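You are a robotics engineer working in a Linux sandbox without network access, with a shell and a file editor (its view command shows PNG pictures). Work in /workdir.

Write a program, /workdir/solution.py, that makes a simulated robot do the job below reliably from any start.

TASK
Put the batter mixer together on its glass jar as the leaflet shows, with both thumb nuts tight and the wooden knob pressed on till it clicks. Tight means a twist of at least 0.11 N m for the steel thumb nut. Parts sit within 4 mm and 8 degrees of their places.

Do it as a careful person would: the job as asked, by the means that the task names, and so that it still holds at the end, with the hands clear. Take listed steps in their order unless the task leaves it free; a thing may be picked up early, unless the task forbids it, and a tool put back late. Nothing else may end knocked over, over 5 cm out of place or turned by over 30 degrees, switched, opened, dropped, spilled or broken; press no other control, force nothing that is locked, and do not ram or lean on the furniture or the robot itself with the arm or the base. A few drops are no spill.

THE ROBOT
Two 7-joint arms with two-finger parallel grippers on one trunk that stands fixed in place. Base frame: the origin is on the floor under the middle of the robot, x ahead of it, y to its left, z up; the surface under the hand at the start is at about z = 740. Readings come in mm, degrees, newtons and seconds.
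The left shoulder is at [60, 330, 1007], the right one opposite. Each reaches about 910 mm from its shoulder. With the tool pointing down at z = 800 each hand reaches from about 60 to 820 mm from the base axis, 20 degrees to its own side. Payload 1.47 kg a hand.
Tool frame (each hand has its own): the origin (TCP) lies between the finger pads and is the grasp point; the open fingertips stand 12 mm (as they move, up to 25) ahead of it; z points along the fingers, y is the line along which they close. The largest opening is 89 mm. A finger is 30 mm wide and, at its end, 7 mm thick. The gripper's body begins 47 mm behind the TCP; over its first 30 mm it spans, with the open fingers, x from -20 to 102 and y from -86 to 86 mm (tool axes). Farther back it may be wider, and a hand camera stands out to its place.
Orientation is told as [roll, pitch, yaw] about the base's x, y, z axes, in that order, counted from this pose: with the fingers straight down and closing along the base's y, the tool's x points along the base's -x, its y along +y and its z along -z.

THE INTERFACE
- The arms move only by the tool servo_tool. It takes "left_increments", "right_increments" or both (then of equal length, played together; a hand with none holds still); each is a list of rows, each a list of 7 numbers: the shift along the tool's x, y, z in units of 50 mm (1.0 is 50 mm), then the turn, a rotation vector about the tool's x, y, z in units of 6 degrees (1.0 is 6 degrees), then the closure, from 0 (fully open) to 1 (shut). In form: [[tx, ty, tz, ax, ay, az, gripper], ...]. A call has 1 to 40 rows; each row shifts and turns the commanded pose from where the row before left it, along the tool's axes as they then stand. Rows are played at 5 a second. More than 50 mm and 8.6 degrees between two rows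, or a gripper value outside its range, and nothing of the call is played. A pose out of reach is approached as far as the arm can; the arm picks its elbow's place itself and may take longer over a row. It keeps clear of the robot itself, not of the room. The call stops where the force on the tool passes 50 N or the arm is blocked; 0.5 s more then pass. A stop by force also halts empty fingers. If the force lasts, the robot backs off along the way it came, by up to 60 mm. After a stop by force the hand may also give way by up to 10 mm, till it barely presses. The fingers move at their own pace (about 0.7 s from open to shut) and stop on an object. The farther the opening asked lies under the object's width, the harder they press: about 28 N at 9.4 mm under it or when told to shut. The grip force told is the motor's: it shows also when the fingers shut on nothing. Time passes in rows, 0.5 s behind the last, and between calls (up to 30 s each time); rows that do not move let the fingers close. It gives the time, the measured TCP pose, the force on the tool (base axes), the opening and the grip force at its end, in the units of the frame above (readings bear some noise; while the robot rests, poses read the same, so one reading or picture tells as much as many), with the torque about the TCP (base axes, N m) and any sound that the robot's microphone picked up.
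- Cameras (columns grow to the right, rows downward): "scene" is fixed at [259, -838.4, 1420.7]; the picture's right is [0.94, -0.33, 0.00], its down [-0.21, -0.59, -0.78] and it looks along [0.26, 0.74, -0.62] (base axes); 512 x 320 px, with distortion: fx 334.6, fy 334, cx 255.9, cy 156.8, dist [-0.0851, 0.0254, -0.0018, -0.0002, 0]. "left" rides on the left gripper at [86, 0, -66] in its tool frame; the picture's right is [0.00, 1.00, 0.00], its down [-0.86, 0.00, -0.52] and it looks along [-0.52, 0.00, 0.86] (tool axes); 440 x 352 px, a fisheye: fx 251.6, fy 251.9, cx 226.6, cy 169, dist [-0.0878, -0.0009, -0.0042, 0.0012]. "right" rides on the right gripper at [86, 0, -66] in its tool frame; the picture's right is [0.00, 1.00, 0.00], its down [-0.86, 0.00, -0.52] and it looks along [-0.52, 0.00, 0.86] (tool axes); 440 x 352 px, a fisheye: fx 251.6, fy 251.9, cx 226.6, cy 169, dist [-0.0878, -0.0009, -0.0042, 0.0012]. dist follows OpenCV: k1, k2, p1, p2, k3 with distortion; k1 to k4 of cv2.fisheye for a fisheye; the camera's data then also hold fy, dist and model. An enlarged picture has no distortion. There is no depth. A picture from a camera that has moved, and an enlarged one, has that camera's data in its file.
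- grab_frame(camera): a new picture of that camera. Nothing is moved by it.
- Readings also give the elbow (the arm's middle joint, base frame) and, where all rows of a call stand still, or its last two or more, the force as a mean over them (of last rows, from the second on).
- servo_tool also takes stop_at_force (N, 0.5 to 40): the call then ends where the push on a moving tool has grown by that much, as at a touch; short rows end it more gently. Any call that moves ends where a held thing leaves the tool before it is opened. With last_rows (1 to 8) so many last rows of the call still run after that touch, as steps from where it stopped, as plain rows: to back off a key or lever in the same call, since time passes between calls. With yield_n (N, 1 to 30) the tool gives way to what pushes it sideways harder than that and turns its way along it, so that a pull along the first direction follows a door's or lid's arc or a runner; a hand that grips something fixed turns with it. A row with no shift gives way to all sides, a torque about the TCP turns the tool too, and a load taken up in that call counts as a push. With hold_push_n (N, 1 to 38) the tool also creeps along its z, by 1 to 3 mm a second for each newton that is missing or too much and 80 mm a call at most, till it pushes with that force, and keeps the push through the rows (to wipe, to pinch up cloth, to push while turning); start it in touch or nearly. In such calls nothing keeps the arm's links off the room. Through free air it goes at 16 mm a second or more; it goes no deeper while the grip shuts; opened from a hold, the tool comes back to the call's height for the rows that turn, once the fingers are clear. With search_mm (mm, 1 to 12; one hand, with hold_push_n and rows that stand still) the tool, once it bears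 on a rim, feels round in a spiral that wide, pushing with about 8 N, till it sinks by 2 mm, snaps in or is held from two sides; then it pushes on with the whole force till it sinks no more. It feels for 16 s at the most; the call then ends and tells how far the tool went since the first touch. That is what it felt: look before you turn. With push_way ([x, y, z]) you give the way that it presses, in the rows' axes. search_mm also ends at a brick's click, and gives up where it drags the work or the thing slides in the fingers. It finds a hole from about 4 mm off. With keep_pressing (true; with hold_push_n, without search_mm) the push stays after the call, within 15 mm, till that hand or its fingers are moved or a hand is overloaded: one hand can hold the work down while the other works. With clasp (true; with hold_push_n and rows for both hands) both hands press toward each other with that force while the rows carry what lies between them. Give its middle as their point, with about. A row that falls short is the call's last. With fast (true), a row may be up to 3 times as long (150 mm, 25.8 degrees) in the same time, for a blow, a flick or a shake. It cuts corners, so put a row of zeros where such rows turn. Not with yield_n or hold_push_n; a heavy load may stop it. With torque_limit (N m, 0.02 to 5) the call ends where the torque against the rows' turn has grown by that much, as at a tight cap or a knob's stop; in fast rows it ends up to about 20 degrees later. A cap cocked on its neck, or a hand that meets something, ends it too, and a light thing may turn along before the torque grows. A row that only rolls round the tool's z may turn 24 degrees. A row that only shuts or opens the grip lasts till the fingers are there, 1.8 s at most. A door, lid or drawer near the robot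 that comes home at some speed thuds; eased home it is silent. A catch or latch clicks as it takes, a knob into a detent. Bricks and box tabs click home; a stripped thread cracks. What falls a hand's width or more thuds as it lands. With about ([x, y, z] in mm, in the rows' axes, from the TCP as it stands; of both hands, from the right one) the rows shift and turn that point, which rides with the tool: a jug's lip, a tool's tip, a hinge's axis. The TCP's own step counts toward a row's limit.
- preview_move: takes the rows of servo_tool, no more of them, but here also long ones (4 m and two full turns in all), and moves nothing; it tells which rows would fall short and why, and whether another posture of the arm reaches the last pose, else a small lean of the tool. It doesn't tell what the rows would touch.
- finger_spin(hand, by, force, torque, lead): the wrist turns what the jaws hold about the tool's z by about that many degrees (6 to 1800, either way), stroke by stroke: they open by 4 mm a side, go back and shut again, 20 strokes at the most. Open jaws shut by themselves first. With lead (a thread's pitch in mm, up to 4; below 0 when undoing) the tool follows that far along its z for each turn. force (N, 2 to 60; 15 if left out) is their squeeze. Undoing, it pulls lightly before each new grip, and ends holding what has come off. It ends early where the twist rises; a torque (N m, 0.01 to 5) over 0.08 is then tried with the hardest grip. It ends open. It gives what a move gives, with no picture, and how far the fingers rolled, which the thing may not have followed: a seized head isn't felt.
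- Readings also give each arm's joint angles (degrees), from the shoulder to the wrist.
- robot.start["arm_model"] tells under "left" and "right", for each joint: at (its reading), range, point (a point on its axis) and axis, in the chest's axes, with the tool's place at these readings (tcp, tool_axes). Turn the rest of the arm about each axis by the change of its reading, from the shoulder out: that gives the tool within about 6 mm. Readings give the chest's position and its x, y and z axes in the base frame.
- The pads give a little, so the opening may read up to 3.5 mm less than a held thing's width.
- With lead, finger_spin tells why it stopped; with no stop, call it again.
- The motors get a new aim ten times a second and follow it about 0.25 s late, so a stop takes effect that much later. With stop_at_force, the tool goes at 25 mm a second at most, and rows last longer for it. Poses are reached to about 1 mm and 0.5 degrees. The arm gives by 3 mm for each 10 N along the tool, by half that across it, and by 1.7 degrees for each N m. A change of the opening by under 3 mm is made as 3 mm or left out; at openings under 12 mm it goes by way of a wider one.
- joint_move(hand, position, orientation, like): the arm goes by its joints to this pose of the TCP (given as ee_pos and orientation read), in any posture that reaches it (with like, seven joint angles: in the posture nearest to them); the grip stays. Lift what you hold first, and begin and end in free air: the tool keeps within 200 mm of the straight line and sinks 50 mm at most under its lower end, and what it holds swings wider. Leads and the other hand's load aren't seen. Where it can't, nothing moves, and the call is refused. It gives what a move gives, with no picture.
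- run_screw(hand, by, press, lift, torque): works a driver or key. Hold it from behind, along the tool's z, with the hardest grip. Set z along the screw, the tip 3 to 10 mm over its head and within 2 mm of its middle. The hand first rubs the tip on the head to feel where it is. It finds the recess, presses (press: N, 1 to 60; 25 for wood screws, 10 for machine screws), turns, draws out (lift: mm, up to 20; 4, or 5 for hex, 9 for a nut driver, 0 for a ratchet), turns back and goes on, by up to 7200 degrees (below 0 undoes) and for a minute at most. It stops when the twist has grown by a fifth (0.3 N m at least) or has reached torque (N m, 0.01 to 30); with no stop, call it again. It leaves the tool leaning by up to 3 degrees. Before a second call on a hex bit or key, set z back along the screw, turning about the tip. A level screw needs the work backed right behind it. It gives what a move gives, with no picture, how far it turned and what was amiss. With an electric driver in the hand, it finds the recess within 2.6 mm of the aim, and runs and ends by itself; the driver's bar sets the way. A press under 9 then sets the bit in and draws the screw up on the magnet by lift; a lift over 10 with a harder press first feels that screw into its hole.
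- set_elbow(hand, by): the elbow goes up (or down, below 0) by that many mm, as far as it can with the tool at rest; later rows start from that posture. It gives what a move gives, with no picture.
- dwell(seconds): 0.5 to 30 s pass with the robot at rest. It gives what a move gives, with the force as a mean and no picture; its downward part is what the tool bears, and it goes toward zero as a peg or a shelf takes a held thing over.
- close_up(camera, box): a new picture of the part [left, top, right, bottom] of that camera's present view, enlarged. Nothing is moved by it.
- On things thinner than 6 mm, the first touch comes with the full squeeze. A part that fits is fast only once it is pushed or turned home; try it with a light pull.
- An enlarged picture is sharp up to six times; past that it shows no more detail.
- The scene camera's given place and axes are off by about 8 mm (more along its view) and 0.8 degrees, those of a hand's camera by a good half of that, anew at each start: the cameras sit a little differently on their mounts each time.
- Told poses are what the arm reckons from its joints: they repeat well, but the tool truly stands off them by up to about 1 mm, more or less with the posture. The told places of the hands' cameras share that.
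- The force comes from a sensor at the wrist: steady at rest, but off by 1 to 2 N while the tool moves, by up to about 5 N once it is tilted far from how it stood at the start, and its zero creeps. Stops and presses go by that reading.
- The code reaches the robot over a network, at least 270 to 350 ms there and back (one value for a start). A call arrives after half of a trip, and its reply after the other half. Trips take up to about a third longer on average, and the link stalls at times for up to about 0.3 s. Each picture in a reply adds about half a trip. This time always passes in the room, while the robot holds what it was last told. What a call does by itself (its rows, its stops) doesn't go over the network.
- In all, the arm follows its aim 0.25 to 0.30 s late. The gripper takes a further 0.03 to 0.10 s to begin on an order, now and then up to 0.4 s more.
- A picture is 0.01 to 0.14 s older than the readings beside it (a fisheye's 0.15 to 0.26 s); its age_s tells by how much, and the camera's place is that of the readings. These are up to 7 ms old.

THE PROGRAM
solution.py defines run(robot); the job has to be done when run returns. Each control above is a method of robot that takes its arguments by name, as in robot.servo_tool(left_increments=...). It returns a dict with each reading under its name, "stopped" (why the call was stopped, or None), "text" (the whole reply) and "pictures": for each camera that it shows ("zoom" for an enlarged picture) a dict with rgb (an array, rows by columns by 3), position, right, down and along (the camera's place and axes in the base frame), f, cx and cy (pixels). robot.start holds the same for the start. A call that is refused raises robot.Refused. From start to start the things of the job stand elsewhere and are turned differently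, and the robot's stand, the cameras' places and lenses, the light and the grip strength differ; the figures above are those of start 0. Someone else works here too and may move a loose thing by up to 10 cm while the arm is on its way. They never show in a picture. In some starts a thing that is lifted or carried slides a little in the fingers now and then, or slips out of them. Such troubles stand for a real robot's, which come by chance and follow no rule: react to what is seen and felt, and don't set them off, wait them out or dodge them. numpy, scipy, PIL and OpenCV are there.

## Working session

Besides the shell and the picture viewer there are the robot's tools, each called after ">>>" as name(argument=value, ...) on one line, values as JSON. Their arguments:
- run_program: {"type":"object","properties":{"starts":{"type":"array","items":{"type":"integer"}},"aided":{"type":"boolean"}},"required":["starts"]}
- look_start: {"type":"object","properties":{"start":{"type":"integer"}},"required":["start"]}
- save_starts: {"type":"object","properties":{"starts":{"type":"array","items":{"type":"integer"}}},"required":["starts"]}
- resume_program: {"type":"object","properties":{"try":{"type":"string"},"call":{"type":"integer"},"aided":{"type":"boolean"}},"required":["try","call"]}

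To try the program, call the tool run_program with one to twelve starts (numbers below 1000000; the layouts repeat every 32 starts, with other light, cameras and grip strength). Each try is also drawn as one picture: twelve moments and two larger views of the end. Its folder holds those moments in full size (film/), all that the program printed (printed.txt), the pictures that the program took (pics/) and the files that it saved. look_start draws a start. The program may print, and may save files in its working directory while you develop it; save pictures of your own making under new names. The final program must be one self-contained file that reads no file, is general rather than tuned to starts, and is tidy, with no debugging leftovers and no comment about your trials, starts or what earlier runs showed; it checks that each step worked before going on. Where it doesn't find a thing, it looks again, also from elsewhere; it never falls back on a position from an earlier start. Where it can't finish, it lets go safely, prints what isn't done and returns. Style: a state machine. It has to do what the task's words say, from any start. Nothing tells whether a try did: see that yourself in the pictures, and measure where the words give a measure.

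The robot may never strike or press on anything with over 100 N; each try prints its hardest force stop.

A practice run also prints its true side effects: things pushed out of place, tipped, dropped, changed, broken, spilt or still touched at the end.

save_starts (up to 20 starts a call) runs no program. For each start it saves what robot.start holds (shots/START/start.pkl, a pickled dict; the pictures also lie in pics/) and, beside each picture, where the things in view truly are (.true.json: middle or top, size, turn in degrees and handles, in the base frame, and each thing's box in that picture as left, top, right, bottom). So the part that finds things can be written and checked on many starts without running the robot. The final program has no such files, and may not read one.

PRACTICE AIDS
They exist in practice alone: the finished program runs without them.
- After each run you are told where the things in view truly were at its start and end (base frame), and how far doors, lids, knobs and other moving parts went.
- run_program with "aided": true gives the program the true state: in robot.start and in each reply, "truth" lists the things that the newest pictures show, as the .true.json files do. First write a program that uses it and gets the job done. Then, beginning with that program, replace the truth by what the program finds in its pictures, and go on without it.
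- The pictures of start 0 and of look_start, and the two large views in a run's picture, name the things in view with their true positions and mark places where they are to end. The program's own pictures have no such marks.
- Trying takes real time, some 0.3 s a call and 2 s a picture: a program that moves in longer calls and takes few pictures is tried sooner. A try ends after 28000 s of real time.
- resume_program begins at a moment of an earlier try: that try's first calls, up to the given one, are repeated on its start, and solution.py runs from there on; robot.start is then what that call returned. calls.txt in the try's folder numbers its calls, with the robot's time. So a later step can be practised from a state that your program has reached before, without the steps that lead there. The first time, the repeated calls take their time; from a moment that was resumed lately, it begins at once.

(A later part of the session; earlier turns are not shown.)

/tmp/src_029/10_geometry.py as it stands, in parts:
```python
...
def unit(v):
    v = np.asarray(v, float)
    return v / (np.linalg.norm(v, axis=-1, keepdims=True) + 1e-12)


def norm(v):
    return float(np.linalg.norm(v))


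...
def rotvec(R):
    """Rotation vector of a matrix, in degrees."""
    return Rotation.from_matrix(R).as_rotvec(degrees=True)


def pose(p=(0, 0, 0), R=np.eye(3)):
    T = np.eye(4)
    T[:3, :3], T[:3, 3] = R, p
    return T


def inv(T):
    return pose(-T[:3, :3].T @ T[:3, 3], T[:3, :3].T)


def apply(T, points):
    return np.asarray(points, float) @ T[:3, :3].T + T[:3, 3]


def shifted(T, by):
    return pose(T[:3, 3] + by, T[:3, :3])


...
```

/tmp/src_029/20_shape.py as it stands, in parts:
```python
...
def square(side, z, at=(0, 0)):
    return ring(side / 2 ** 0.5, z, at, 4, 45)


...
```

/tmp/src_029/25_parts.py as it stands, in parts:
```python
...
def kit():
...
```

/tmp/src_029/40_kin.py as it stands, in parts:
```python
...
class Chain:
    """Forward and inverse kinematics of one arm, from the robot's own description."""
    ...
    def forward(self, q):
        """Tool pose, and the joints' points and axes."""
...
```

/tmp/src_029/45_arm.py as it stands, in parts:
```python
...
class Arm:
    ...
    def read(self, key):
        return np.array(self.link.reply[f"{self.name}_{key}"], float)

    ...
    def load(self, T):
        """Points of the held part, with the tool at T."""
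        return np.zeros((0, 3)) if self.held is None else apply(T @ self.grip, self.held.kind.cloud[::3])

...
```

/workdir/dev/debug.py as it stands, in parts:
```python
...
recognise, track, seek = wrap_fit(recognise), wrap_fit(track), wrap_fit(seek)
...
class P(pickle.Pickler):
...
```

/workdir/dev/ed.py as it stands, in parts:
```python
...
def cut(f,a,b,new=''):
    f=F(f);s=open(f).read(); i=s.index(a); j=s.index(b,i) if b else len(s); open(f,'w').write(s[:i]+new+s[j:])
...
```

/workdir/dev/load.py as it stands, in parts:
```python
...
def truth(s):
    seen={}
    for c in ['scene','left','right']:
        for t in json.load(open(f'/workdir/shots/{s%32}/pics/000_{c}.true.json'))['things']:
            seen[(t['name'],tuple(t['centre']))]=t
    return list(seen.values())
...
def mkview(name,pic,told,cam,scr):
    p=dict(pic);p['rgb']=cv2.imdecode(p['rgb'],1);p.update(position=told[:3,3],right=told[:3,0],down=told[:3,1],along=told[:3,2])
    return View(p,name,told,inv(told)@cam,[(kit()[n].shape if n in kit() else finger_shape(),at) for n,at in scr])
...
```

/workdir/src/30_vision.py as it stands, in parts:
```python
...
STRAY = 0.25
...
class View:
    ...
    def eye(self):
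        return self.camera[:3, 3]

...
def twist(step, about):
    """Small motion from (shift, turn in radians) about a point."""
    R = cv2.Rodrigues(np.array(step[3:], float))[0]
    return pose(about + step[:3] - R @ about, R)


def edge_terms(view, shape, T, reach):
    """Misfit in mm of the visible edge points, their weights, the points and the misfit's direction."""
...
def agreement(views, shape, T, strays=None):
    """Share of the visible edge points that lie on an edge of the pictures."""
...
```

```bash
cd /workdir && sed -n 291,560p src/70_job.py
```

```text
    def take(self, arm, grasp, prior):
        """From just before the part: look once more, slide the open jaws over it and shut them."""
        part = self.part
        view = arm.look(part.core, part.kind.radius + 10)
        score, T = track([view], part.kind, Prior(part.T, prior, pose(part.core)), 3.0)
        if score < 0.8 * GOOD_FIT:
            raise Lost(f"the {part.kind.name} has been moved")
        part.T = T
        offset = arm.settle(T @ grasp.T @ pose([0, 0, 10 - APPROACH]))
        if arm.line(offset @ T @ grasp.T, step=3, stop_at_force=6) and norm((inv(arm.tool) @ T @ grasp.T)[:3, 3]) > 2:
            arm.line(arm.tool @ pose([0, 0, -APPROACH]), step=10)
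            raise Lost(f"the fingers met something beside the {part.kind.name}")
        arm.jaws(0)
        if not -5 < arm.gap - grasp.width < 3:
            arm.jaws(max(grasp.width, arm.gap) + 2 * SPARE)
            arm.line(arm.tool @ pose([0, 0, -APPROACH]), step=10)
            raise Trouble(f"the jaws did not get hold of the {part.kind.name}")
        slip = (inv(arm.tool) @ T @ grasp.T)[:3, 3] * [1, 0, 1]
        arm.held, arm.grip, arm.width = part, pose(slip) @ inv(grasp.T), grasp.width

    def check_grip(self, arm):
        """Measure how the part sits in the jaws. One that cannot be made out there is to be laid down."""
        kind, expected = arm.held.kind, arm.tool @ arm.grip
        view = arm.look(apply(expected, kind.core), kind.radius + 14)
        view.screens = [screen for screen in view.screens if screen[0] is not kind.shape]
        score, T = track_held(view, kind, expected, arm.tool @ pose([0, 0, tip_length(arm.gap) - 6]))
        if score < 0.7 * GOOD_FIT:
            self.onward = self.park
            raise Trouble(f"the {kind.name} does not sit in the jaws as it should")
        arm.grip = inv(arm.tool) @ T

    def pick(self):
        arm, grasp, part = self.use(self.arm), self.grasp, self.part
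        arm.go(part.T @ grasp.T @ pose([0, 0, -APPROACH]), self.opening)
        self.take(arm, grasp, (2, 2, 0.5, 1, 1, 2))
        self.world.loose.remove(part)
        arm.line(shifted(arm.aim, 45 * Z), step=8)
        self.check_grip(arm)
        return self.onward

    def meeting(self, giver, taker, grasp):
        """Pose of the beater, and the taker's grasp on it, at which it can pass from hand to hand."""
        obstacles, options = Obstacles(self.world, None), []
        side = bearing(taker.chain.shoulder - giver.chain.shoulder)
        places = [(cost / 3 + (z - 900) / 60, [*spot, z]) for cost, spot in self.world.free_spots(60, 3)
                  for z in (900, 960, 1040)]
        for (cost, place), swing, tilt, quarter in itertools.product(places, (0, -30, 30), (35, 50), QUARTERS):
            axis = turn(Z, side + swing) @ turn(Y, tilt) @ Z
            R = frame(axis, -Z) @ frame(Z, giver.grip[2, :3]).T
            T, turned = pose(place - R @ [0, 0, 80], R), pose(R=turn(Z, quarter)) @ grasp.T
            apart = hand(giver.gap + 20).distance(apply(giver.grip @ turned, hand(24).points)).min()
            if apart > 12:
                options.append((cost + abs(swing) / 40 + max(0, 30 - apart) / 10, T, turned))
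        found = []
        for cost, T, turned in sorted(options, key=first)[:80]:
            hands = ((giver, T @ inv(giver.grip)), (taker, T @ turned))
            if all(arm.room(obstacles, S) > 25 for arm, S in hands):
                cost += sum(arm.effort(obstacles, S @ pose([0, 0, -back])) for arm, S in hands for back in (0, 60)) / 2
                found.append((cost + giver.dice.random(), T, Grasp(turned, grasp.width, 0, True)))
        cost, T, grasp = min(found, key=first, default=(np.inf, None, None))
        if cost == np.inf:
            raise Trouble("the hands find no place to meet")
        return T, grasp

    def hand_over(self):
        """Pass the beater to the other hand, which takes it by the end of its shaft."""
        giver, taker, part = self.arm, self.other(self.arm), self.part
        T, grasp = self.meeting(giver, taker, self.shaft_grasp(taker)[1])
        self.use(giver).go(T @ inv(giver.grip))
        self.check_grip(giver)
        part.T = giver.tool @ giver.grip
        taker.go(part.T @ grasp.T @ pose([0, 0, -APPROACH]), 24)
        self.take(taker, grasp, (1.5, 1.5, 1.5, 1, 1, 1))
        giver.held, self.arm, self.onward = None, taker, self.fit
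        giver.jaws(giver.gap + 22)
        giver.line(giver.aim @ pose([0, 0, -70]), step=10)
        self.check_grip(self.use(taker))
        return self.fit

    def release(self, arm):
        part, arm.held = arm.held, None
        part.T = arm.tool @ arm.grip
        arm.jaws(max(arm.gap + 2 * RELEASE_SPARE, 15))
        arm.line(arm.aim @ pose([0, 0, -APPROACH]), step=6)

    def park(self):
        """Lay the part down on the board, where it can be taken again."""
        arm, part = self.use(self.arm), self.part
        spots = self.world.free_spots(part.kind.radius, 3)
        _, T = self.parking(arm, Obstacles(self.world, None), spots, arm.grip, arm.width)
        if T is None:
            raise Trouble(f"there is no room to lay the {part.kind.name} down")
        arm.go(shifted(T, 40 * Z))
        arm.lower(T)
        self.release(arm)
        part.doubt = SURVEY_DOUBT
        self.world.loose.insert(0, part)
        return self.find

    def way_in(self, goal):
        """The poses through which the part is lowered to a goal, from the hover on."""
        step, seat = self.step, shifted(goal, -1.2 * Z)
        if step.kind != "plate":
            return [shifted(goal, step.rise * Z), seat]
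        tips = np.array([apply(self.world.built[label].T, [0, 0, BEATER_LENGTH - 3]) for label in step.over])
        R = turn(Z, bearing(tips[1] - tips[0]))
        threaded = pose([*(tips.mean(0) - R @ [*np.mean(SHAFTS, axis=0), 0])[:2], goal[2, 3]], R)
        return [shifted(threaded, step.rise * Z), shifted(threaded, 17 * Z), shifted(goal, 14 * Z), seat]

    def fit(self):
        """Put the part in its place."""
        arm, step = self.arm, self.step
        self.inspect(arm, (step.on, *step.over))
        _, T = self.fitting(arm, Obstacles(self.world, None), arm.grip, arm.width)
        if T is None:
            self.onward = self.park
            return self.park
        hover, *way = self.way_in(T @ arm.grip)
        arm.go(hover @ inv(arm.grip))
        self.check_grip(arm)
        hover, *way = [T @ inv(arm.grip) for T in (hover, *way)]
        offset, self.link.sounds = arm.settle(shifted(hover, -4 * Z)), ""
        if not all(arm.sink(offset @ T, 3.5 + step.travel) for T in way):
            arm.line(shifted(arm.aim, (hover[2, 3] - arm.aim[2, 3]) * Z), step=6)
            raise Trouble(f"the {step.kind} does not go on")
        self.world.built[step.label], self.fastened, self.doubts = self.part, None, 0
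        self.release(arm)
        return self.check

    def from_above(self, point, gap, leans=(0,)):
        """(cost, arm, pose) of each arm that can bring its fingertips down on a point of the mixer, the best first."""
        obstacles, best = Obstacles(self.world, None, self.part), []
        for arm in self.arms:
            options = []
            for side, lean in itertools.product(range(0, 360, 45), leans):
                R = downward(side, lean)
                T = pose(point - R[:, 2] * tip_length(gap), R)
                options.append((arm.effort(obstacles, T) + lean / 4 + arm.dice.random() / 2, arm, T))
            best.append(min(options, key=first))
        if min(best, key=first)[0] == np.inf:
            raise Trouble(f"no hand reaches the {self.step.kind} from above")
        return sorted((option for option in best if option[0] < np.inf), key=first)

    def steadying(self, arm, turning):
        """(cost, pose) at which shut fingers lie on the far stud, clear of the other hand turning at a pose."""
        obstacles, options = Obstacles(self.world, None), []
        stud = apply(self.world.built["plate"].T, [-self.step.at[0], self.step.at[1], STUD_TOP + 1])
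        swept = np.vstack([apply(turning @ pose(R=turn(Z, spin)), hand(NUT_WIDTH + 16).points) for spin in range(0, 360, 15)])
        for swing, roll in itertools.product(range(-60, 61, 15), (-90, 0, 90)):
            R = downward(bearing(turning[:3, 3] - stud) + swing, 84)
            T = pose(stud + R @ [PAD_HALF, 0, 10 - tip_length(0)], R @ turn(Z, roll))
            apart = hand(0).distance(apply(inv(T), swept)).min()
            if apart > 15 and obstacles.from_hand(shifted(T, 8 * Z), 0) > 4:
                cost = sum(arm.effort(obstacles, T @ pose([0, 0, -back])) for back in (0, 70)) / 2
                options.append((cost + max(0, 30 - apart) / 5 + arm.dice.random(), T))
        return min(options, key=first, default=(np.inf, None))

    def tighten(self):
        """Screw the nut down with one hand, while the other, if it gets there, keeps the mixer from turning."""
        gap, plans = NUT_WIDTH + 2 * SPARE, []
        for cost, arm, T in self.from_above(apply(self.part.T, [0, 0, NUT_COLLAR]), gap):
            effort, rest = self.steadying(self.other(arm), T)
            plans += [(cost + effort + 5 * self.troubles, arm, T, rest), (cost + 15, arm, T, None)]
        _, self.arm, T, rest = min(plans, key=first)
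        self.use(self.arm).go(shifted(T, APPROACH * Z), gap)
        with contextlib.nullcontext() if rest is None else self.other(self.arm).leaning(rest, STEADYING):
            try:
                self.screw_down(self.arm, self.part, gap, TIGHT_UNHELD if rest is None else TIGHT)
            finally:
                self.arm.line(shifted(self.arm.aim, (T[2, 3] + APPROACH - self.arm.aim[2, 3]) * Z), step=6)
        return self.check

    def screw_down(self, arm, nut, gap, torque):
        """Turn the nut till it is down on the bridge and takes the twist, centring the jaws on it between runs."""
        seat, self.fastened = self.goals(self.step)[0][2, 3], False
        for _ in range(10):
            T = pose(nut.T[:3, 3] + (NUT_COLLAR + tip_length(gap)) * Z, downward(bearing(arm.tool[:3, 0])))
            if arm.tool[2, 3] > T[2, 3] + 10 and arm.lower(arm.settle(shifted(T, 16 * Z)) @ T) > 5:
                raise Trouble("the open jaws do not go over the thumb nut")
            arm.settle(T)
            tight = arm.spin(780, torque)
            expected = Prior(shifted(nut.T, max(seat - nut.T[2, 3], -2 * THREAD_PITCH) * Z), (1, 1, 2, 2, 2, 20))
            view = arm.look(nut.core, nut.kind.radius + 10)
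            score, nut.T = seek([view], nut.kind, expected, attitudes([0], 1, nut.kind.spins))
            if score < GOOD_FIT:
                raise Trouble("the thumb nut does not show between the fingers")
            if tight and nut.T[2, 3] > seat + 2:
                arm.spin(-180, 2 * torque)
                raise Trouble("the thumb nut sticks before it is down")
            if tight:
                self.fastened = True
                return
        raise Trouble("the thumb nut does not come tight")

    def clicked(self):
        return "snap" in self.link.sounds or "click" in self.link.sounds

    def press(self):
        """Push the knob onto its pin with the shut fingers, till it clicks."""
        _, self.arm, T = self.from_above(apply(self.part.T, [0, 0, KNOB_HEIGHT]), 0, (0, 10, 20))[0]
        arm = self.use(self.arm)
        arm.go(shifted(T, 25 * Z), 0)
        offset = arm.settle(shifted(T, 8 * Z))
        arm.bear_down(offset @ T, HARDEST_PUSH, self.clicked)
        self.part.T = shifted(self.part.T, min(0, arm.tool[2, 3] - T[2, 3]) * Z)
        arm.line(shifted(offset @ T, APPROACH * Z), step=4)
        self.fastened = self.clicked()
        if not self.fastened:
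            raise Trouble("the knob has not clicked")
        return self.check

    def misfit(self, step):
        """How far a part of the mixer is from its place: sideways, upwards and in degrees."""
        part = self.world.built[step.label]
        goal = min(self.goals(step), key=lambda goal: turn_between(goal, part.T))
        off = part.core - apply(goal, part.kind.core)
        return norm(off[:2]), off[2], angle(part.T[:3, 2], Z) if step.travel else turn_between(goal, part.T)

    def check(self):
        """See that the part sits in its place. If it twice does not, it counts as loose and is fitted anew."""
        step, self.part = self.step, self.world.built[self.step.label]
        score = self.inspect(self.arm, (step.label,))[step.label]
        aside, above, askew = self.misfit(step)
        if score < 0.7 * GOOD_FIT or aside > 3.5 or above > 2.5 + step.travel or askew > 7:
            self.doubts += 1
            if self.doubts > 1 and self.fastened is None:
                self.part.doubt = SURVEY_DOUBT
                self.world.loose.insert(0, self.world.built.pop(step.label))
            raise Trouble(f"the {step.kind} does not sit right")
        if step.travel and (above > 3 or not self.fastened):
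            return self.press if step.kind == "knob" else self.tighten
        print(f"{step.label}: in place")
        self.todo.pop(0)
        self.troubles = 0
        return self.choose

    # -- endings

    def recover(self, trouble):
        print(f"{self.step.label if self.todo else 'end'}: {trouble}")
        self.troubles += 1
        if self.troubles > MOST_TROUBLES:
            return self.finish
        return self.survey if isinstance(trouble, Lost) or len(self.calibrated) < 2 else self.choose

    def finish(self):
        """Lay down what is still held, take the hands away and tell how the job stands."""
        for arm in self.arms:
            with contextlib.suppress(Trouble):
                if arm.held is not None:
                    self.arm, self.part = arm, arm.held
                    self.park()
        for arm in self.arms:
            with contextlib.suppress(Trouble):
                arm.go(arm.home)
        print("Not done: " + ", ".join(step.label for step in self.todo) if self.todo else "The mixer is put together.")


def run(robot):
    Job(robot).run()
```

```bash
cd /workdir && cat dev/debug.py && cat dev/load.py dev/ed.py dev/l.sh && cat /tmp/d.py && cat /tmp/c.py
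```

```text
# ======== dev layer
import pickle, os, time, sys, traceback, json
np.set_printoptions(precision=2, suppress=True, linewidth=200)
CFG = json.load(open('/workdir/dev/cfg.json'))
N = dict(calls=0, fit=0, t0=time.time())
JOB = [None]
LOG = open('log.txt', 'w')
def log(*a): print(*a, file=LOG, flush=True)
_call = Link.call
def call(self, control, **kw):
    try: s = _call(self, control, **kw)
    except Trouble as t: log('   refused', t); raise
    N['calls'] += 1
    r = self.reply
    snd = r.get('sound') or r.get('sounds')
    extra = {k: v for k, v in kw.items() if 'increments' not in k and k not in ('position', 'orientation', 'like', 'box', 'camera')}
    if s or control not in ('servo_tool', 'close_up') or extra or 'heard' in r['text']:
        h = kw.get('hand') or ('left' if 'left_increments' in kw else 'right')
        log(f"   #{N['calls']} {control} {h} {extra} pos {np.array(r[h+'_ee_pos'])} F {np.array(r[h+'_force'])} M {np.array(r[h+'_wrist_torque'])} gap {r[h+'_finger_gap']} stop={s}",
            [l for l in r['text'].split('\n') if 'heard' in l or 'olled' in l])
    N['last'] = r['text']
    if CFG.get('text') and control in CFG['text']: log(r['text'])
    for k in [k for k in r if 'times;' in k or 'stopped in' in k]: del r[k]
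    return s
Link.call = call
_ln = Arm.line
def line(self, *a, **k):
    s = _ln(self, *a, **k); T = a[-1]; e = self.tool[:3, 3] - self.aim[:3, 3]
    if norm(e) > 1.8 or turn_between(self.tool, self.aim) > .7: log(f"   #{N['calls']} off {self.name} {e} {turn_between(self.tool, self.aim):.1f} at {T[:3, 3]}")
    return s
Arm.line = line
def overlay(tag, views, kind, T, a):
    N['fit'] += 1
    ims = []
    for v in views[:3]:
        im = v.rgb.copy()
        for u in v.visible(kind.shape, T)[1]: im[int(round(u[1])), int(round(u[0]))] = (255, 0, 0) if 'red' not in kind.name else (0, 255, 255)
        ims.append(cv2.resize(im, (440, 440)))
    os.makedirs('fit', exist_ok=True)
    cv2.imwrite(f"fit/{N['fit']:03d}.jpg", np.hstack(ims)[:, :, ::-1], [1, 92])
def wrap_fit(f):
    def g(views, kind, x, *a, **k):
        t = time.time(); score, T = f(views, kind, x, *a, **k)
        who = sys._getframe(1).f_code.co_name
        if sys._getframe(2).f_code.co_name in ('examine', 'track_held') or who == 'track_held': return score, T
        overlay(who, views, kind, T, score)
        d = ''
        if isinstance(x, Prior):
            A = x.about[:3, :3]; d = f" d {(apply(T, kind.core) - apply(x.T, kind.core)) @ A} r {rotvec(T[:3, :3] @ x.T[:3, :3].T) @ A}"
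        log(f"  fit{N['fit']} {who} {views[0].name[0]} {kind.name} a={score:.2f} core {apply(T, kind.core)} tilt {angle(T[:3, 2], Z):.1f} yaw {bearing(T[:3, 0]):.1f}{d}")
        if CFG.get('keep', 1): pickle.dump((f.__name__, who, [(v.name, dict(rgb=cv2.imencode('.png', v.rgb)[1], **v.lens), v.told, v.camera, [(NAMES.get(id(s), 'finger'), at) for s, at in v.screens]) for v in views], kind.name, x if not isinstance(x, Prior) else (x.T, x.spread, x.about), a, k, score, T), open(f"fit/{N['fit']:03d}.pkl", 'wb'))
        return score, T
    return g
NAMES = {id(k.shape): n for n, k in kit().items()}
recognise, track, seek = wrap_fit(recognise), wrap_fit(track), wrap_fit(seek)
_th = track_held
def track_held(view, kind, E, pads):
    score, T = _th(view, kind, E, pads); overlay('', [view], kind, T, score); A = pads[:3, :3]
    log(f"  fit{N['fit']} held {view.name[0]} {kind.name} a={score:.2f} core {apply(T, kind.core)} d {(apply(T @ inv(E), pads[:3, 3]) - pads[:3, 3]) @ A} r {rotvec(T[:3, :3] @ E[:3, :3].T) @ A}")
    v = view; pickle.dump(('held', '', [(v.name, dict(rgb=cv2.imencode('.png', v.rgb)[1], **v.lens), v.told, v.camera, [(NAMES.get(id(s), 'finger'), at) for s, at in v.screens])], kind.name, E, (pads,), {}, score, T), open(f"fit/{N['fit']:03d}.pkl", 'wb'))
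    return score, T
_cal = calibrate
def calibrate(views, kind, seen):
    D, T, s = _cal(views, kind, seen); log('  calibrated', len(views), D[:3, 3], rotvec(D[:3, :3]), T[:3, 3], 'stray %.2f' % s, 'a=%.2f' % agreement(views, kind.shape, T)); return D, T, s
_pp = plan_pick
def plan_pick(world, arms, thing, *a):
    t = time.time(); p = _pp(world, arms, thing, *a)
    if p: T = thing.T @ p[2].T; log(f"  plan {p[1].name} cost {p[0]:.1f} gcost {p[2].cost:.1f} tilt {angle(T[:3, 2], -Z):.0f} side {bearing(T[:3, 0]):.0f} pitch {angle(p[2].T[:3, 2], -Z):.0f} g {p[2].T[:3, 3]} room {Obstacles(world, None, thing).from_hand(T, p[3]):.1f} open {p[3] - p[2].width:.0f} {time.time() - t:.1f}s")
    else: log(f'  plan none {time.time() - t:.1f}s')
    return p
_ts = Job.take_stock
def take_stock(self, survey):
    pickle.dump({t: (v.name, dict(rgb=cv2.imencode('.png', v.rgb)[1], **v.lens), v.told, v.camera, []) for t, v in survey.views.items()}, open(f'survey{self.surveys}.pkl', 'wb'))
    _ts(self, survey)
    log('  stock', '; '.join(f'{t.kind.name} {t.core[0]:.0f},{t.core[1]:.0f}' for t in self.world.things()), 'board', self.world.board[:3, 3], 'leaf', len(self.world.sheet) and self.world.sheet[24])
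Job.take_stock = take_stock
class P(pickle.Pickler):
    def persistent_id(self, o):
        if isinstance(o, Kind): return ('kind', o.name)
        if isinstance(o, Step): return ('step', o.label)
        if isinstance(o, Link): return ('link', 0)
        if isinstance(o, Job): return ('job', 0)
        if isinstance(o, type) and globals().get(o.__name__) is o: return ('cls', o.__name__)
class U(pickle.Unpickler):
    def persistent_load(self, i):
        return {'kind': lambda: kit()[i[1]], 'step': lambda: [s for s in STEPS if s.label == i[1]][0], 'link': lambda: JOB[0].link, 'job': lambda: JOB[0], 'cls': lambda: globals()[i[1]]}[i[0]]()
_adv = Job.advance
def advance(self, state):
    name = state.__name__; label = self.todo[0].label if self.todo else 'end'
    log(f"== #{N['calls']} t={self.link.reply['time_s']:.0f} real={time.time() - N['t0']:.0f} {label}: {name}")
    os.makedirs('state', exist_ok=True)
    keep = [a.postures for a in self.arms]
    for a in self.arms: a.postures = {}
    with open(f"state/{N['calls']}_{name}.pkl", 'wb') as f: P(f).dump((name, dict(self.__dict__), {k: v for k, v in self.link.reply.items() if k != 'pictures'}, N['fit']))
    for a, k in zip(self.arms, keep): a.postures = k
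    if CFG.get('stop') in (f'{label}:{name}', label): return None
    if CFG.get('hook') and CFG['hook'][0] == f'{label}:{name}':
        exec(open(CFG['hook'][1]).read(), globals()); return hook(self)
    return _adv(self, state)
Job.advance = advance
_rec = Job.recover
def recover(self, t):
    N['troubles'] = N.get('troubles', 0) + 1
    log('!! ', [f.name for f in traceback.extract_tb(t.__traceback__)][1:], t)
    if N['troubles'] > CFG.get('troubles', 99): return None
    return _rec(self, t)
Job.recover = recover
def run(robot):
    if CFG.get('resume'):
        job = JOB[0] = Job.__new__(Job); job.link = Link(robot)
        name, d, reply, N['fit'] = U(open(CFG['resume'], 'rb')).load()
        job.fastened = None; job.doubts = 0; job.__dict__.update(d); job.link.reply = {**reply, **robot.start}
        N['calls'] = int(os.path.basename(CFG['resume']).split('_')[0])
        if CFG.get('patch'): exec(CFG['patch'])
        state = getattr(job, CFG.get('state') or name)
        while state is not None: state = job.advance(state)
    else:
        JOB[0] = Job(robot); JOB[0].run()
import glob,pickle,time,json,os,sys
for _f in sorted(glob.glob('/workdir/src/*.py')): exec(compile(open(_f).read(),_f,'exec'),globals())
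np.set_printoptions(precision=2,suppress=True,linewidth=170)
def truth(s):
    seen={}
    for c in ['scene','left','right']:
        for t in json.load(open(f'/workdir/shots/{s%32}/pics/000_{c}.true.json'))['things']:
            seen[(t['name'],tuple(t['centre']))]=t
    return list(seen.values())
def sheet(name,ims,n=4):
    ims=list(ims)
    while len(ims)%n: ims.append(ims[0]*0)
    cv2.imwrite(name,np.vstack([np.hstack(ims[i:i+n]) for i in range(0,len(ims),n)])[:,:,::-1])
def mkview(name,pic,told,cam,scr):
    p=dict(pic);p['rgb']=cv2.imdecode(p['rgb'],1);p.update(position=told[:3,3],right=told[:3,0],down=told[:3,1],along=told[:3,2])
    return View(p,name,told,inv(told)@cam,[(kit()[n].shape if n in kit() else finger_shape(),at) for n,at in scr])
def rundir(run):
    return f'/workdir/runs/{run}' if os.path.isdir(f'/workdir/runs/{run}') else sorted(glob.glob(f'/workdir/runs/{run}*'))[-1]
def loadfit(run,n):
    run=rundir(run)
    f,who,V,kind,x,a,k,score,T=pickle.load(open(f'{run}/fit/{n:03d}.pkl','rb'))
    return [mkview(*v) for v in V],kit()[kind],(Prior(*x) if isinstance(x,tuple) else x),a,score,T
def dots(v,shape,T,z=2,col=(255,0,0),im=None):
    im=cv2.resize(v.rgb,None,fx=z,fy=z,interpolation=cv2.INTER_CUBIC) if im is None else im
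    for u in v.visible(shape,T)[1]: cv2.circle(im,tuple(np.round((u+.5)*z-.5).astype(int)),1,col,-1)
    return im
def loadstate(run,name):
    run=rundir(run)
    job=Job.__new__(Job);link=Link.__new__(Link)
    class U(pickle.Unpickler):
        def persistent_load(self,i):
            return {'kind':lambda:kit()[i[1]],'step':lambda:[s for s in STEPS if s.label==i[1]][0],'link':lambda:link,'job':lambda:job,'cls':lambda:globals()[i[1]]}[i[0]]()
    n,d,reply,_=U(open(f'{run}/state/{name}.pkl','rb')).load()
    job.__dict__.update(d);link.reply=reply
    return job
def sub(f,a,b,n=1):
    f=F(f);s=open(f).read(); assert a in s,(f,a); open(f,'w').write(s.replace(a,b,n))
def cut(f,a,b,new=''):
    f=F(f);s=open(f).read(); i=s.index(a); j=s.index(b,i) if b else len(s); open(f,'w').write(s[:i]+new+s[j:])
def F(f):
    import glob
    return f if '/' in f else glob.glob(f'/workdir/src/*{f}.py')[0]
#!/bin/bash
# dev/l.sh RUN [tail lines]
d=/workdir/runs/$1; [ -d $d ] || d=$(ls -d /workdir/runs/$1* | tail -1)
grep -v -E "joint_move.*stop=None|calibrate [lr]|stop_at_force.*stop=None ..$" $d/log.txt | sed -E "s/stopped in row ([0-9]+) \((left|right) hand\): the force on the tool changed by as much as was asked.*/touch row \1/; s/servo_tool //; s/'stop_at_force'/saf/; s/ +/ /g; s/\[ /[/g" | cut -c1-${3:-210} | tail -${2:-60}
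exec(open('/workdir/dev/load.py').read())
from scipy.optimize import least_squares
out,ch,mount=pickle.load(open('/workdir/runs/031_start2/exp.pkl','rb'))
chain=Chain.__new__(Chain);chain.__dict__.update(ch)
obs,D0=pickle.load(open('/tmp/obs.pkl','rb'))
names=sorted({o[0] for o in obs})
P0=[np.mean([o[5] for o in obs if o[0]==n],0) for n in names]
def res(x,mode,show=False):
    D=twist(np.r_[x[:3],np.radians(x[3:6])],np.zeros(3));P=x[6:15].reshape(-1,3);r=[]
    dq=x[15:22]*(mode>0); sc=x[22:29]*(mode>1)
    for name,told,l,q,tool,_ in obs:
        T,pts,ax=chain.forward(q)
        E=chain.forward(q+dq+sc*q/100)[0]@inv(T)
        e=apply(inv(E@told@D),P[names.index(name)])-l;u=unit(l);al=e@u;lat=e-al*u
        r+=[*lat,al*.15]
        if show: print(name,'lat',(told[:3,:3]@lat),'%.1f'%norm(lat),'al %.1f'%al,q,'fk-told',T[:3,3]-tool[:3,3],'%.2f'%turn_between(T,tool))
    return np.r_[r,x[15:]*.3]
for mode in (0,1,2):
    x0=np.r_[D0[:3,3],rotvec(D0[:3,:3]),np.ravel(P0),np.zeros(14)]
    s=least_squares(res,x0,args=(mode,));r=res(s.x,mode,mode<2)[:4*len(obs)].reshape(-1,4)
    print(mode,s.x,'rms',np.sqrt((r[:,:3]**2).sum(1).mean()))
exec(open('/workdir/dev/load.py').read())
from scipy.optimize import least_squares
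out,ch,mount=pickle.load(open('/workdir/runs/031_start2/exp.pkl','rb'))
chain=Chain.__new__(Chain);chain.__dict__.update(ch)
obs=[]
for name,T,T0,a,b in out:
    k=kit()[name];va,vb=mkview(*a[0]),mkview(*b[0])
    s,S=recognise([vb],k,apply(T,k.core),(14,14,0)); s2,S2=track([va],k,Prior(S,(3,3,3,1,1,1)))
    la,lb=apply(inv(va.camera),apply(S2,k.core)),apply(inv(vb.camera),apply(S,k.core));u=unit(lb);e=la-lb
    print(name,'%.2f %.2f'%(s,s2),'pose moved',norm(a[1][:3,3]-T0[:3,3]).__round__(2),norm(b[1][:3,3]-a[1][:3,3]).__round__(2),'pic moved %.2f'%norm(e-(e@u)*u),a[3],b[2])
    obs.append((name,vb.told,lb,b[2],b[1],apply(S,k.core)))
pickle.dump((obs,inv(vb.told)@vb.camera),open('/tmp/obs.pkl','wb'))
```

```bash
cd /workdir; ls runs | tail -30; ls dev; df -h /workdir | tail -1
```

```text
009_start0
010_start0
011_start0
012_start0
013_start0
014_start0
015_start0
016_start0
017_start0
018_start0
019_start0
020_start0
021_start0
022_start0
023_start0
024_start0
025_start0
026_start0
027_start0
028_start0
029_start0
030_start1
030_start10
030_start11
030_start2
030_start3
030_start4
030_start6
030_start7
031_start2
194_choose.pkl
210_fit.pkl
D0.pkl
base.py
cad.py
cfg.json
debug.py
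ed.py
fits.py
h1.py
h2.py
h3.py
h4.py
h5.py
l.sh
load.py
m.png
t1.py
t_beater.py
t_cad.py
t_cad2.py
t_det.py
t_det2.py
t_kin.py
t_knob.py
t_leaf.py
t_mos.py
t_odd.py
t_pad.py
t_pad2.py
t_rec.py
t_rect.py
t_teeth.py
x_cal.py
x_survey.py
/dev/vda        252G  3.4G   78G   5% /
```

```bash
cd /workdir && cp -r src /tmp/src_030 && cat dev/h5.py && cat > /tmp/e.py <<'EOF'
exec(open('/workdir/dev/load.py').read())
from scipy.optimize import least_squares
out,ch,mount=pickle.load(open('/workdir/runs/031_start2/exp.pkl','rb'))
chain=Chain.__new__(Chain);chain.__dict__.update(ch)
obs,D0=pickle.load(open('/tmp/obs.pkl','rb'))
names=sorted({o[0] for o in obs})
print([(n,sum(o[0]==n for o in obs)) for n in names])
print([(t['name'],t['centre']) for t in truth(2) if any(n.split()[-1] in t['name'] for n in names)])
def world(o,D,dq):
    name,told,l,q,tool,_=o
    E=chain.forward(q+dq)[0]@inv(chain.forward(q)[0]);C=E@told@D
    return C,l
def res(x,sub,w):
    D=twist(np.r_[x[:3],np.radians(x[3:6])],np.zeros(3));P=x[6:15].reshape(-1,3);r=[]
    for o in sub:
        C,l=world(o,D,x[15:22]*(w>0))
        e=apply(inv(C),P[names.index(o[0])])-l;u=unit(l);al=e@u;lat=e-al*u
        r+=[*(lat/.15),al/1.]
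    return np.r_[r,x[15:]/(w or 1),x[:3]/4,x[3:6]/.46]
P0=[np.mean([o[5] for o in obs if o[0]==n],0) for n in names]
for w in (0,.2):
  for use in [names]+[[n] for n in names]+[list(c) for c in itertools.combinations(names,2)]:
    x0=np.r_[D0[:3,3],rotvec(D0[:3,:3]),np.ravel(P0),np.zeros(7)]
    x=least_squares(res,x0,args=([o for o in obs if o[0] in use],w)).x
    D=twist(np.r_[x[:3],np.radians(x[3:6])],np.zeros(3));s=''
    for n in names:
        R=[world(o,D,x[15:]*(w>0)) for o in obs if o[0]==n]
        A=[np.eye(3)-.97*np.outer(C[:3,:3]@unit(l),C[:3,:3]@unit(l)) for C,l in R]
        p=np.linalg.solve(sum(A),sum(a@apply(C,l) for a,(C,l) in zip(A,R)))
        e=[norm(a@(apply(C,l)-p)) for a,(C,l) in zip(A,R)]
        s+=f' | {n} {p} rms {np.sqrt(np.mean(np.square(e))):.2f} max {max(e):.2f}'
    print(w,use,x[15:],x[:3],s)
EOF
python3 /tmp/e.py
```

```text
def hook(self):
    arm=self.arms[1]; self.use(arm); out=[]
    things=[t for t in self.world.loose if t.kind.name in('brass gear','red gear','bridge') and t.core[1]<0]
    for th in things:
        for _ in arm.tour(th.core, th.kind.radius, 10, variety=1.0):
            T0=arm.tool; rec=[th.kind.name,th.T,T0]
            for k in range(2):
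                v=arm.look(th.core, th.kind.radius+15)
                rec.append(((v.name, dict(rgb=cv2.imencode('.png', v.rgb)[1], **v.lens), v.told, v.camera, []),arm.tool,arm.read('joint angles'),arm.link.picture.get('age_s')))
                if k==0: arm.link.call('dwell',seconds=1.0)
            out.append(rec)
            pickle.dump((out,arm.chain.__dict__,arm.mount),open('exp.pkl','wb'))
[('brass gear', 10), ('bridge', 10), ('red gear', 10)]
[('cream gear plate', [346.0, 392.0, 775.0]), ('small brass gear', [284.0, -166.0, 758.0]), ('small brass gear', [505.0, 81.0, 758.0]), ('large red gear', [495.0, -286.0, 779.0]), ('green bridge', [420.0, -130.0, 764.0])]
0 ['brass gear', 'bridge', 'red gear'] [0. 0. 0. 0. 0. 0. 0.] [ -0.76  -0.64 -10.15]  | brass gear [ 284.   -165.2   758.33] rms 1.15 max 2.15 | bridge [ 420.61 -129.48  763.77] rms 1.38 max 2.26 | red gear [ 495.62 -285.99  760.65] rms 1.25 max 2.28
0 ['brass gear'] [0. 0. 0. 0. 0. 0. 0.] [ -1.99   0.13 -10.88]  | brass gear [ 283.96 -165.14  758.36] rms 1.12 max 1.84 | bridge [ 420.53 -129.49  763.75] rms 1.45 max 2.42 | red gear [ 495.56 -286.03  760.8 ] rms 1.47 max 2.90
0 ['bridge'] [0. 0. 0. 0. 0. 0. 0.] [ -1.38  -1.19 -10.27]  | brass gear [ 283.95 -165.24  758.31] rms 1.15 max 2.10 | bridge [ 420.59 -129.45  763.78] rms 1.37 max 2.27 | red gear [ 495.59 -286.01  760.63] rms 1.33 max 2.48
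0 ['red gear'] [0. 0. 0. 0. 0. 0. 0.] [ 1.13 -0.39 -9.21]  | brass gear [ 283.83 -165.21  758.3 ] rms 1.31 max 2.27 | bridge [ 420.69 -129.52  763.81] rms 1.52 max 2.35 | red gear [ 495.62 -285.93  760.63] rms 1.17 max 1.91
0 ['brass gear', 'bridge'] [0. 0. 0. 0. 0. 0. 0.] [ -1.52  -0.65 -10.62]  | brass gear [ 283.98 -165.19  758.37] rms 1.13 max 2.05 | bridge [ 420.57 -129.47  763.8 ] rms 1.38 max 2.31 | red gear [ 495.59 -286.01  760.72] rms 1.34 max 2.55
0 ['brass gear', 'red gear'] [0. 0. 0. 0. 0. 0. 0.] [ -0.33  -0.54 -10.07]  | brass gear [ 283.92 -165.21  758.34] rms 1.18 max 2.24 | bridge [ 420.63 -129.49  763.8 ] rms 1.41 max 2.19 | red gear [ 495.62 -285.98  760.68] rms 1.22 max 2.08
0 ['bridge', 'red gear'] [0. 0. 0. 0. 0. 0. 0.] [-0.18 -0.58 -9.76]  | brass gear [ 283.95 -165.2   758.31] rms 1.19 max 2.12 | bridge [ 420.64 -129.49  763.77] rms 1.40 max 2.31 | red gear [ 495.61 -285.97  760.63] rms 1.22 max 2.19
0.2 ['brass gear', 'bridge', 'red gear'] [ 0.    0.13  0.13 -0.01 -0.37  0.06  0.07] [ -0.8  -1.8 -10.9]  | brass gear [ 284.22 -166.34  757.89] rms 0.20 max 0.33 | bridge [ 420.41 -130.51  763.76] rms 0.14 max 0.24 | red gear [ 495.1  -286.68  760.85] rms 0.16 max 0.27
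0.2 ['brass gear'] [-0.    0.1   0.17 -0.01 -0.37  0.07  0.05] [ -1.25  -1.82 -10.91]  | brass gear [ 284.18 -166.23  757.99] rms 0.14 max 0.21 | bridge [ 420.24 -130.26  763.91] rms 0.34 max 0.44 | red gear [ 495.05 -286.36  761.04] rms 0.29 max 0.44
0.2 ['bridge'] [ 0.    0.08  0.09  0.05 -0.37  0.02  0.08] [ -0.66  -1.55 -11.27]  | brass gear [ 284.19 -166.46  758.05] rms 0.39 max 0.63 | bridge [ 420.49 -130.78  763.79] rms 0.10 max 0.17 | red gear [ 495.03 -286.91  760.83] rms 0.25 max 0.57
0.2 ['red gear'] [-0.    0.1   0.12 -0.03 -0.35  0.03  0.07] [ -0.42  -1.45 -10.  ]  | brass gear [ 284.43 -166.08  757.84] rms 0.35 max 0.57 | bridge [ 420.78 -130.3   763.66] rms 0.23 max 0.33 | red gear [ 495.48 -286.6   760.72] rms 0.10 max 0.16
0.2 ['brass gear', 'bridge'] [-0.    0.14  0.14 -0.01 -0.37  0.06  0.07] [ -0.9   -1.89 -11.16]  | brass gear [ 284.22 -166.36  757.88] rms 0.19 max 0.30 | bridge [ 420.37 -130.51  763.74] rms 0.15 max 0.26 | red gear [ 495.07 -286.66  760.84] rms 0.18 max 0.29
0.2 ['brass gear', 'red gear'] [-0.    0.13  0.14 -0.02 -0.36  0.07  0.06] [ -0.8   -1.75 -10.65]  | brass gear [ 284.21 -166.29  757.9 ] rms 0.18 max 0.30 | bridge [ 420.37 -130.41  763.82] rms 0.18 max 0.27 | red gear [ 495.11 -286.57  760.91] rms 0.17 max 0.27
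0.2 ['bridge', 'red gear'] [ 0.    0.12  0.11  0.   -0.36  0.04  0.07] [ -0.66  -1.58 -10.78]  | brass gear [ 284.25 -166.33  757.87] rms 0.28 max 0.49 | bridge [ 420.52 -130.58  763.66] rms 0.13 max 0.20 | red gear [ 495.16 -286.78  760.73] rms 0.13 max 0.23
```

```bash
cd /workdir && cat > /tmp/p1.py <<'EOF'
exec(open('/workdir/dev/ed.py').read())
cut('vision','def calibrate(',None,'''def bend(joints, turns):
    """How the hand moves when an arm's joints, given as points and axes, turn by small angles in radians."""
    points, axes = joints
    return twist(np.r_[turns @ np.cross(points, axes), turns @ axes], np.zeros(3))


def calibrate(kind, sightings):
    """Corrections for a camera's place on its mount and for the zeros of its arm's joints, and a thing's pose.

    sightings: for many views of that thing, the view, the arm's joints and the pose that the thing seems to have.
    Also gives how far the worst view then still strays.
    """
    T, correction, zeros, size = sightings[0][2], np.eye(4), np.zeros(7), 19 + 3 * len(sightings)
    firm = np.r_[[1e-3] * 3, [1] * 3, [4.0 ** -2] * 3, [0.008 ** -2] * 3, [0.0035 ** -2] * 7, [STRAY ** -2] * (size - 19)]
    strays = np.array([apply(T, kind.core) - apply(seen, kind.core) for _, _, seen in sightings])
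    for reach in (2, 2, 1.5, 1, 0.7, 0.5, 0.5, 0.4):
        H = np.diag(firm)
        g = -firm * np.r_[np.zeros(6), correction[:3, 3], np.radians(rotvec(correction[:3, :3])), zeros, strays.ravel()]
        for i, (view, joints, _) in enumerate(sightings):
            view.camera = shifted(bend(joints, zeros) @ view.told @ correction, strays[i])
            misfit, weight, points, slope = edge_terms(view, kind.shape, T, reach)
            R, J = view.camera[:3, :3], np.zeros((len(misfit), size))
            J[:, :6] = np.hstack([slope, np.cross(points - T[:3, 3], slope)])
            J[:, 6:12] = -np.hstack([slope @ R, np.cross(points - view.eye, slope) @ R])
            J[:, 12:19] = -np.column_stack([np.cross(points - point, slope) @ axis for point, axis in zip(*joints)])
            J[:, 19 + 3 * i:22 + 3 * i] = -slope
            H, g = H + J.T @ (J * weight[:, None]), g + J.T @ (weight * misfit)
        step = np.linalg.solve(H, g)
        T, correction = twist(step[:6], T[:3, 3]) @ T, correction @ twist(step[6:12], np.zeros(3))
        zeros, strays = zeros + step[12:19], strays + step[19:].reshape(-1, 3)
    return correction, zeros, T, float(np.abs(strays).max())

''')
EOF
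python3 /tmp/p1.py && cat > /tmp/f.py <<'EOF'
exec(open('/workdir/dev/load.py').read())
out,ch,mount=pickle.load(open('/workdir/runs/031_start2/exp.pkl','rb'))
chain=Chain.__new__(Chain);chain.__dict__.update(ch)
for nm in ('bridge','red gear'):
    S=[];k=kit()[nm]
    for name,T,T0,a,b in out:
        if name!=nm: continue
        v=mkview(*a[0]);v.camera=v.told.copy()
        s,P=recognise([v],k,apply(T,k.core),(18,18,0));S.append((v,chain.forward(a[2])[1:],P))
    t=time.time();D,z,T,st=calibrate(k,S)
    print(nm,D[:3,3],rotvec(D[:3,:3]),np.degrees(z),apply(T,k.core),st,agreement([s[0] for s in S],k.shape,T),time.time()-t)
EOF
python3 /tmp/f.py
```

```text
bridge [ -1.31  -1.6  -10.93] [-0.39 -0.56  0.08] [-0.    0.03  0.17  0.01 -0.36  0.03  0.07] [ 420.52 -130.12  764.1 ] 0.28804182902744657 0.8436083701381052 0.12759852409362793
red gear [ -1.14  -1.9  -10.27] [-0.43 -0.62  0.08] [-0.    0.14  0.12  0.01 -0.34 -0.03  0.07] [ 495.28 -286.65  760.29] 0.17047725134875055 0.7577371105820491 0.19909238815307617
```

```bash
cd /workdir && dev/l.sh 030_start11 25 200; ls runs/030_start11/state | head -30; grep -n -B12 "no grasp" runs/030_start6/log.txt | cut -c1-200 | head -40
```

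```text
== #147 t=335 real=488 beater 2: plan
 plan none 0.2s
 plan none 0.2s
!! ['plan'] no grasp reaches the beater
== #147 t=335 real=488 beater 2: choose
== #147 t=335 real=488 beater 2: find
 fit34 identify r beater a=0.52 core [724.42 -41.76 767.08] tilt 97.1 yaw -62.2
== #151 t=344 real=501 beater 2: plan
 plan none 0.3s
 plan none 0.3s
!! ['plan'] no grasp reaches the beater
== #151 t=344 real=502 beater 2: choose
== #151 t=344 real=502 beater 2: find
 fit35 identify r beater a=0.51 core [724.82 -41.5 766.55] tilt 97.1 yaw -62.3
== #155 t=354 real=514 beater 2: plan
 plan none 0.2s
 plan none 0.2s
!! ['plan'] no grasp reaches the beater
== #155 t=354 real=515 beater 2: choose
== #155 t=354 real=515 beater 2: find
 fit36 identify r beater a=0.46 core [724.06 -41.69 766.04] tilt 96.9 yaw -62.2
== #163 t=371 real=533 beater 2: plan
 plan none 0.2s
 plan none 0.2s
!! ['plan'] no grasp reaches the beater
0_survey.pkl
102_fit.pkl
124_check.pkl
131_choose.pkl
131_find.pkl
135_choose.pkl
135_find.pkl
135_plan.pkl
139_choose.pkl
139_find.pkl
139_plan.pkl
143_choose.pkl
143_find.pkl
143_plan.pkl
147_choose.pkl
147_find.pkl
147_plan.pkl
151_choose.pkl
151_find.pkl
151_plan.pkl
155_choose.pkl
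155_find.pkl
155_plan.pkl
163_plan.pkl
32_calibrate.pkl
66_choose.pkl
66_find.pkl
76_pick.pkl
76_plan.pkl
86_hand_over.pkl
18-  fit12 calibrate r bridge a=0.84 core [ 525.57 -231.99  760.59] tilt 0.8 yaw 89.5
19-  fit13 calibrate r bridge a=0.81 core [ 518.93 -225.41  760.6 ] tilt 2.2 yaw 89.7
20-  fit14 calibrate r bridge a=0.82 core [ 513.68 -232.11  760.35] tilt 1.5 yaw 89.5
21-  fit15 calibrate r bridge a=0.88 core [ 516.38 -226.43  766.83] tilt 0.4 yaw 90.3
22-  fit16 calibrate r bridge a=0.90 core [ 513.36 -228.17  764.33] tilt 2.1 yaw 89.9
23-  calibrated 8 [0.59 4.27 0.1 ] [-0.19  0.69  0.17] [ 519.68 -230.45  759.81] stray 0.23 a=0.87
24-== #68 t=164 real=225 beater 1: choose
25-== #68 t=164 real=225 beater 1: find
26-  fit17 identify l beater a=0.54 core [382.73  12.38 771.2 ] tilt 106.3 yaw -105.7
27-== #73 t=178 real=240 beater 1: plan
28-  plan none 0.3s
29-  plan none 0.3s
30:!!  ['plan'] no grasp reaches the beater
```

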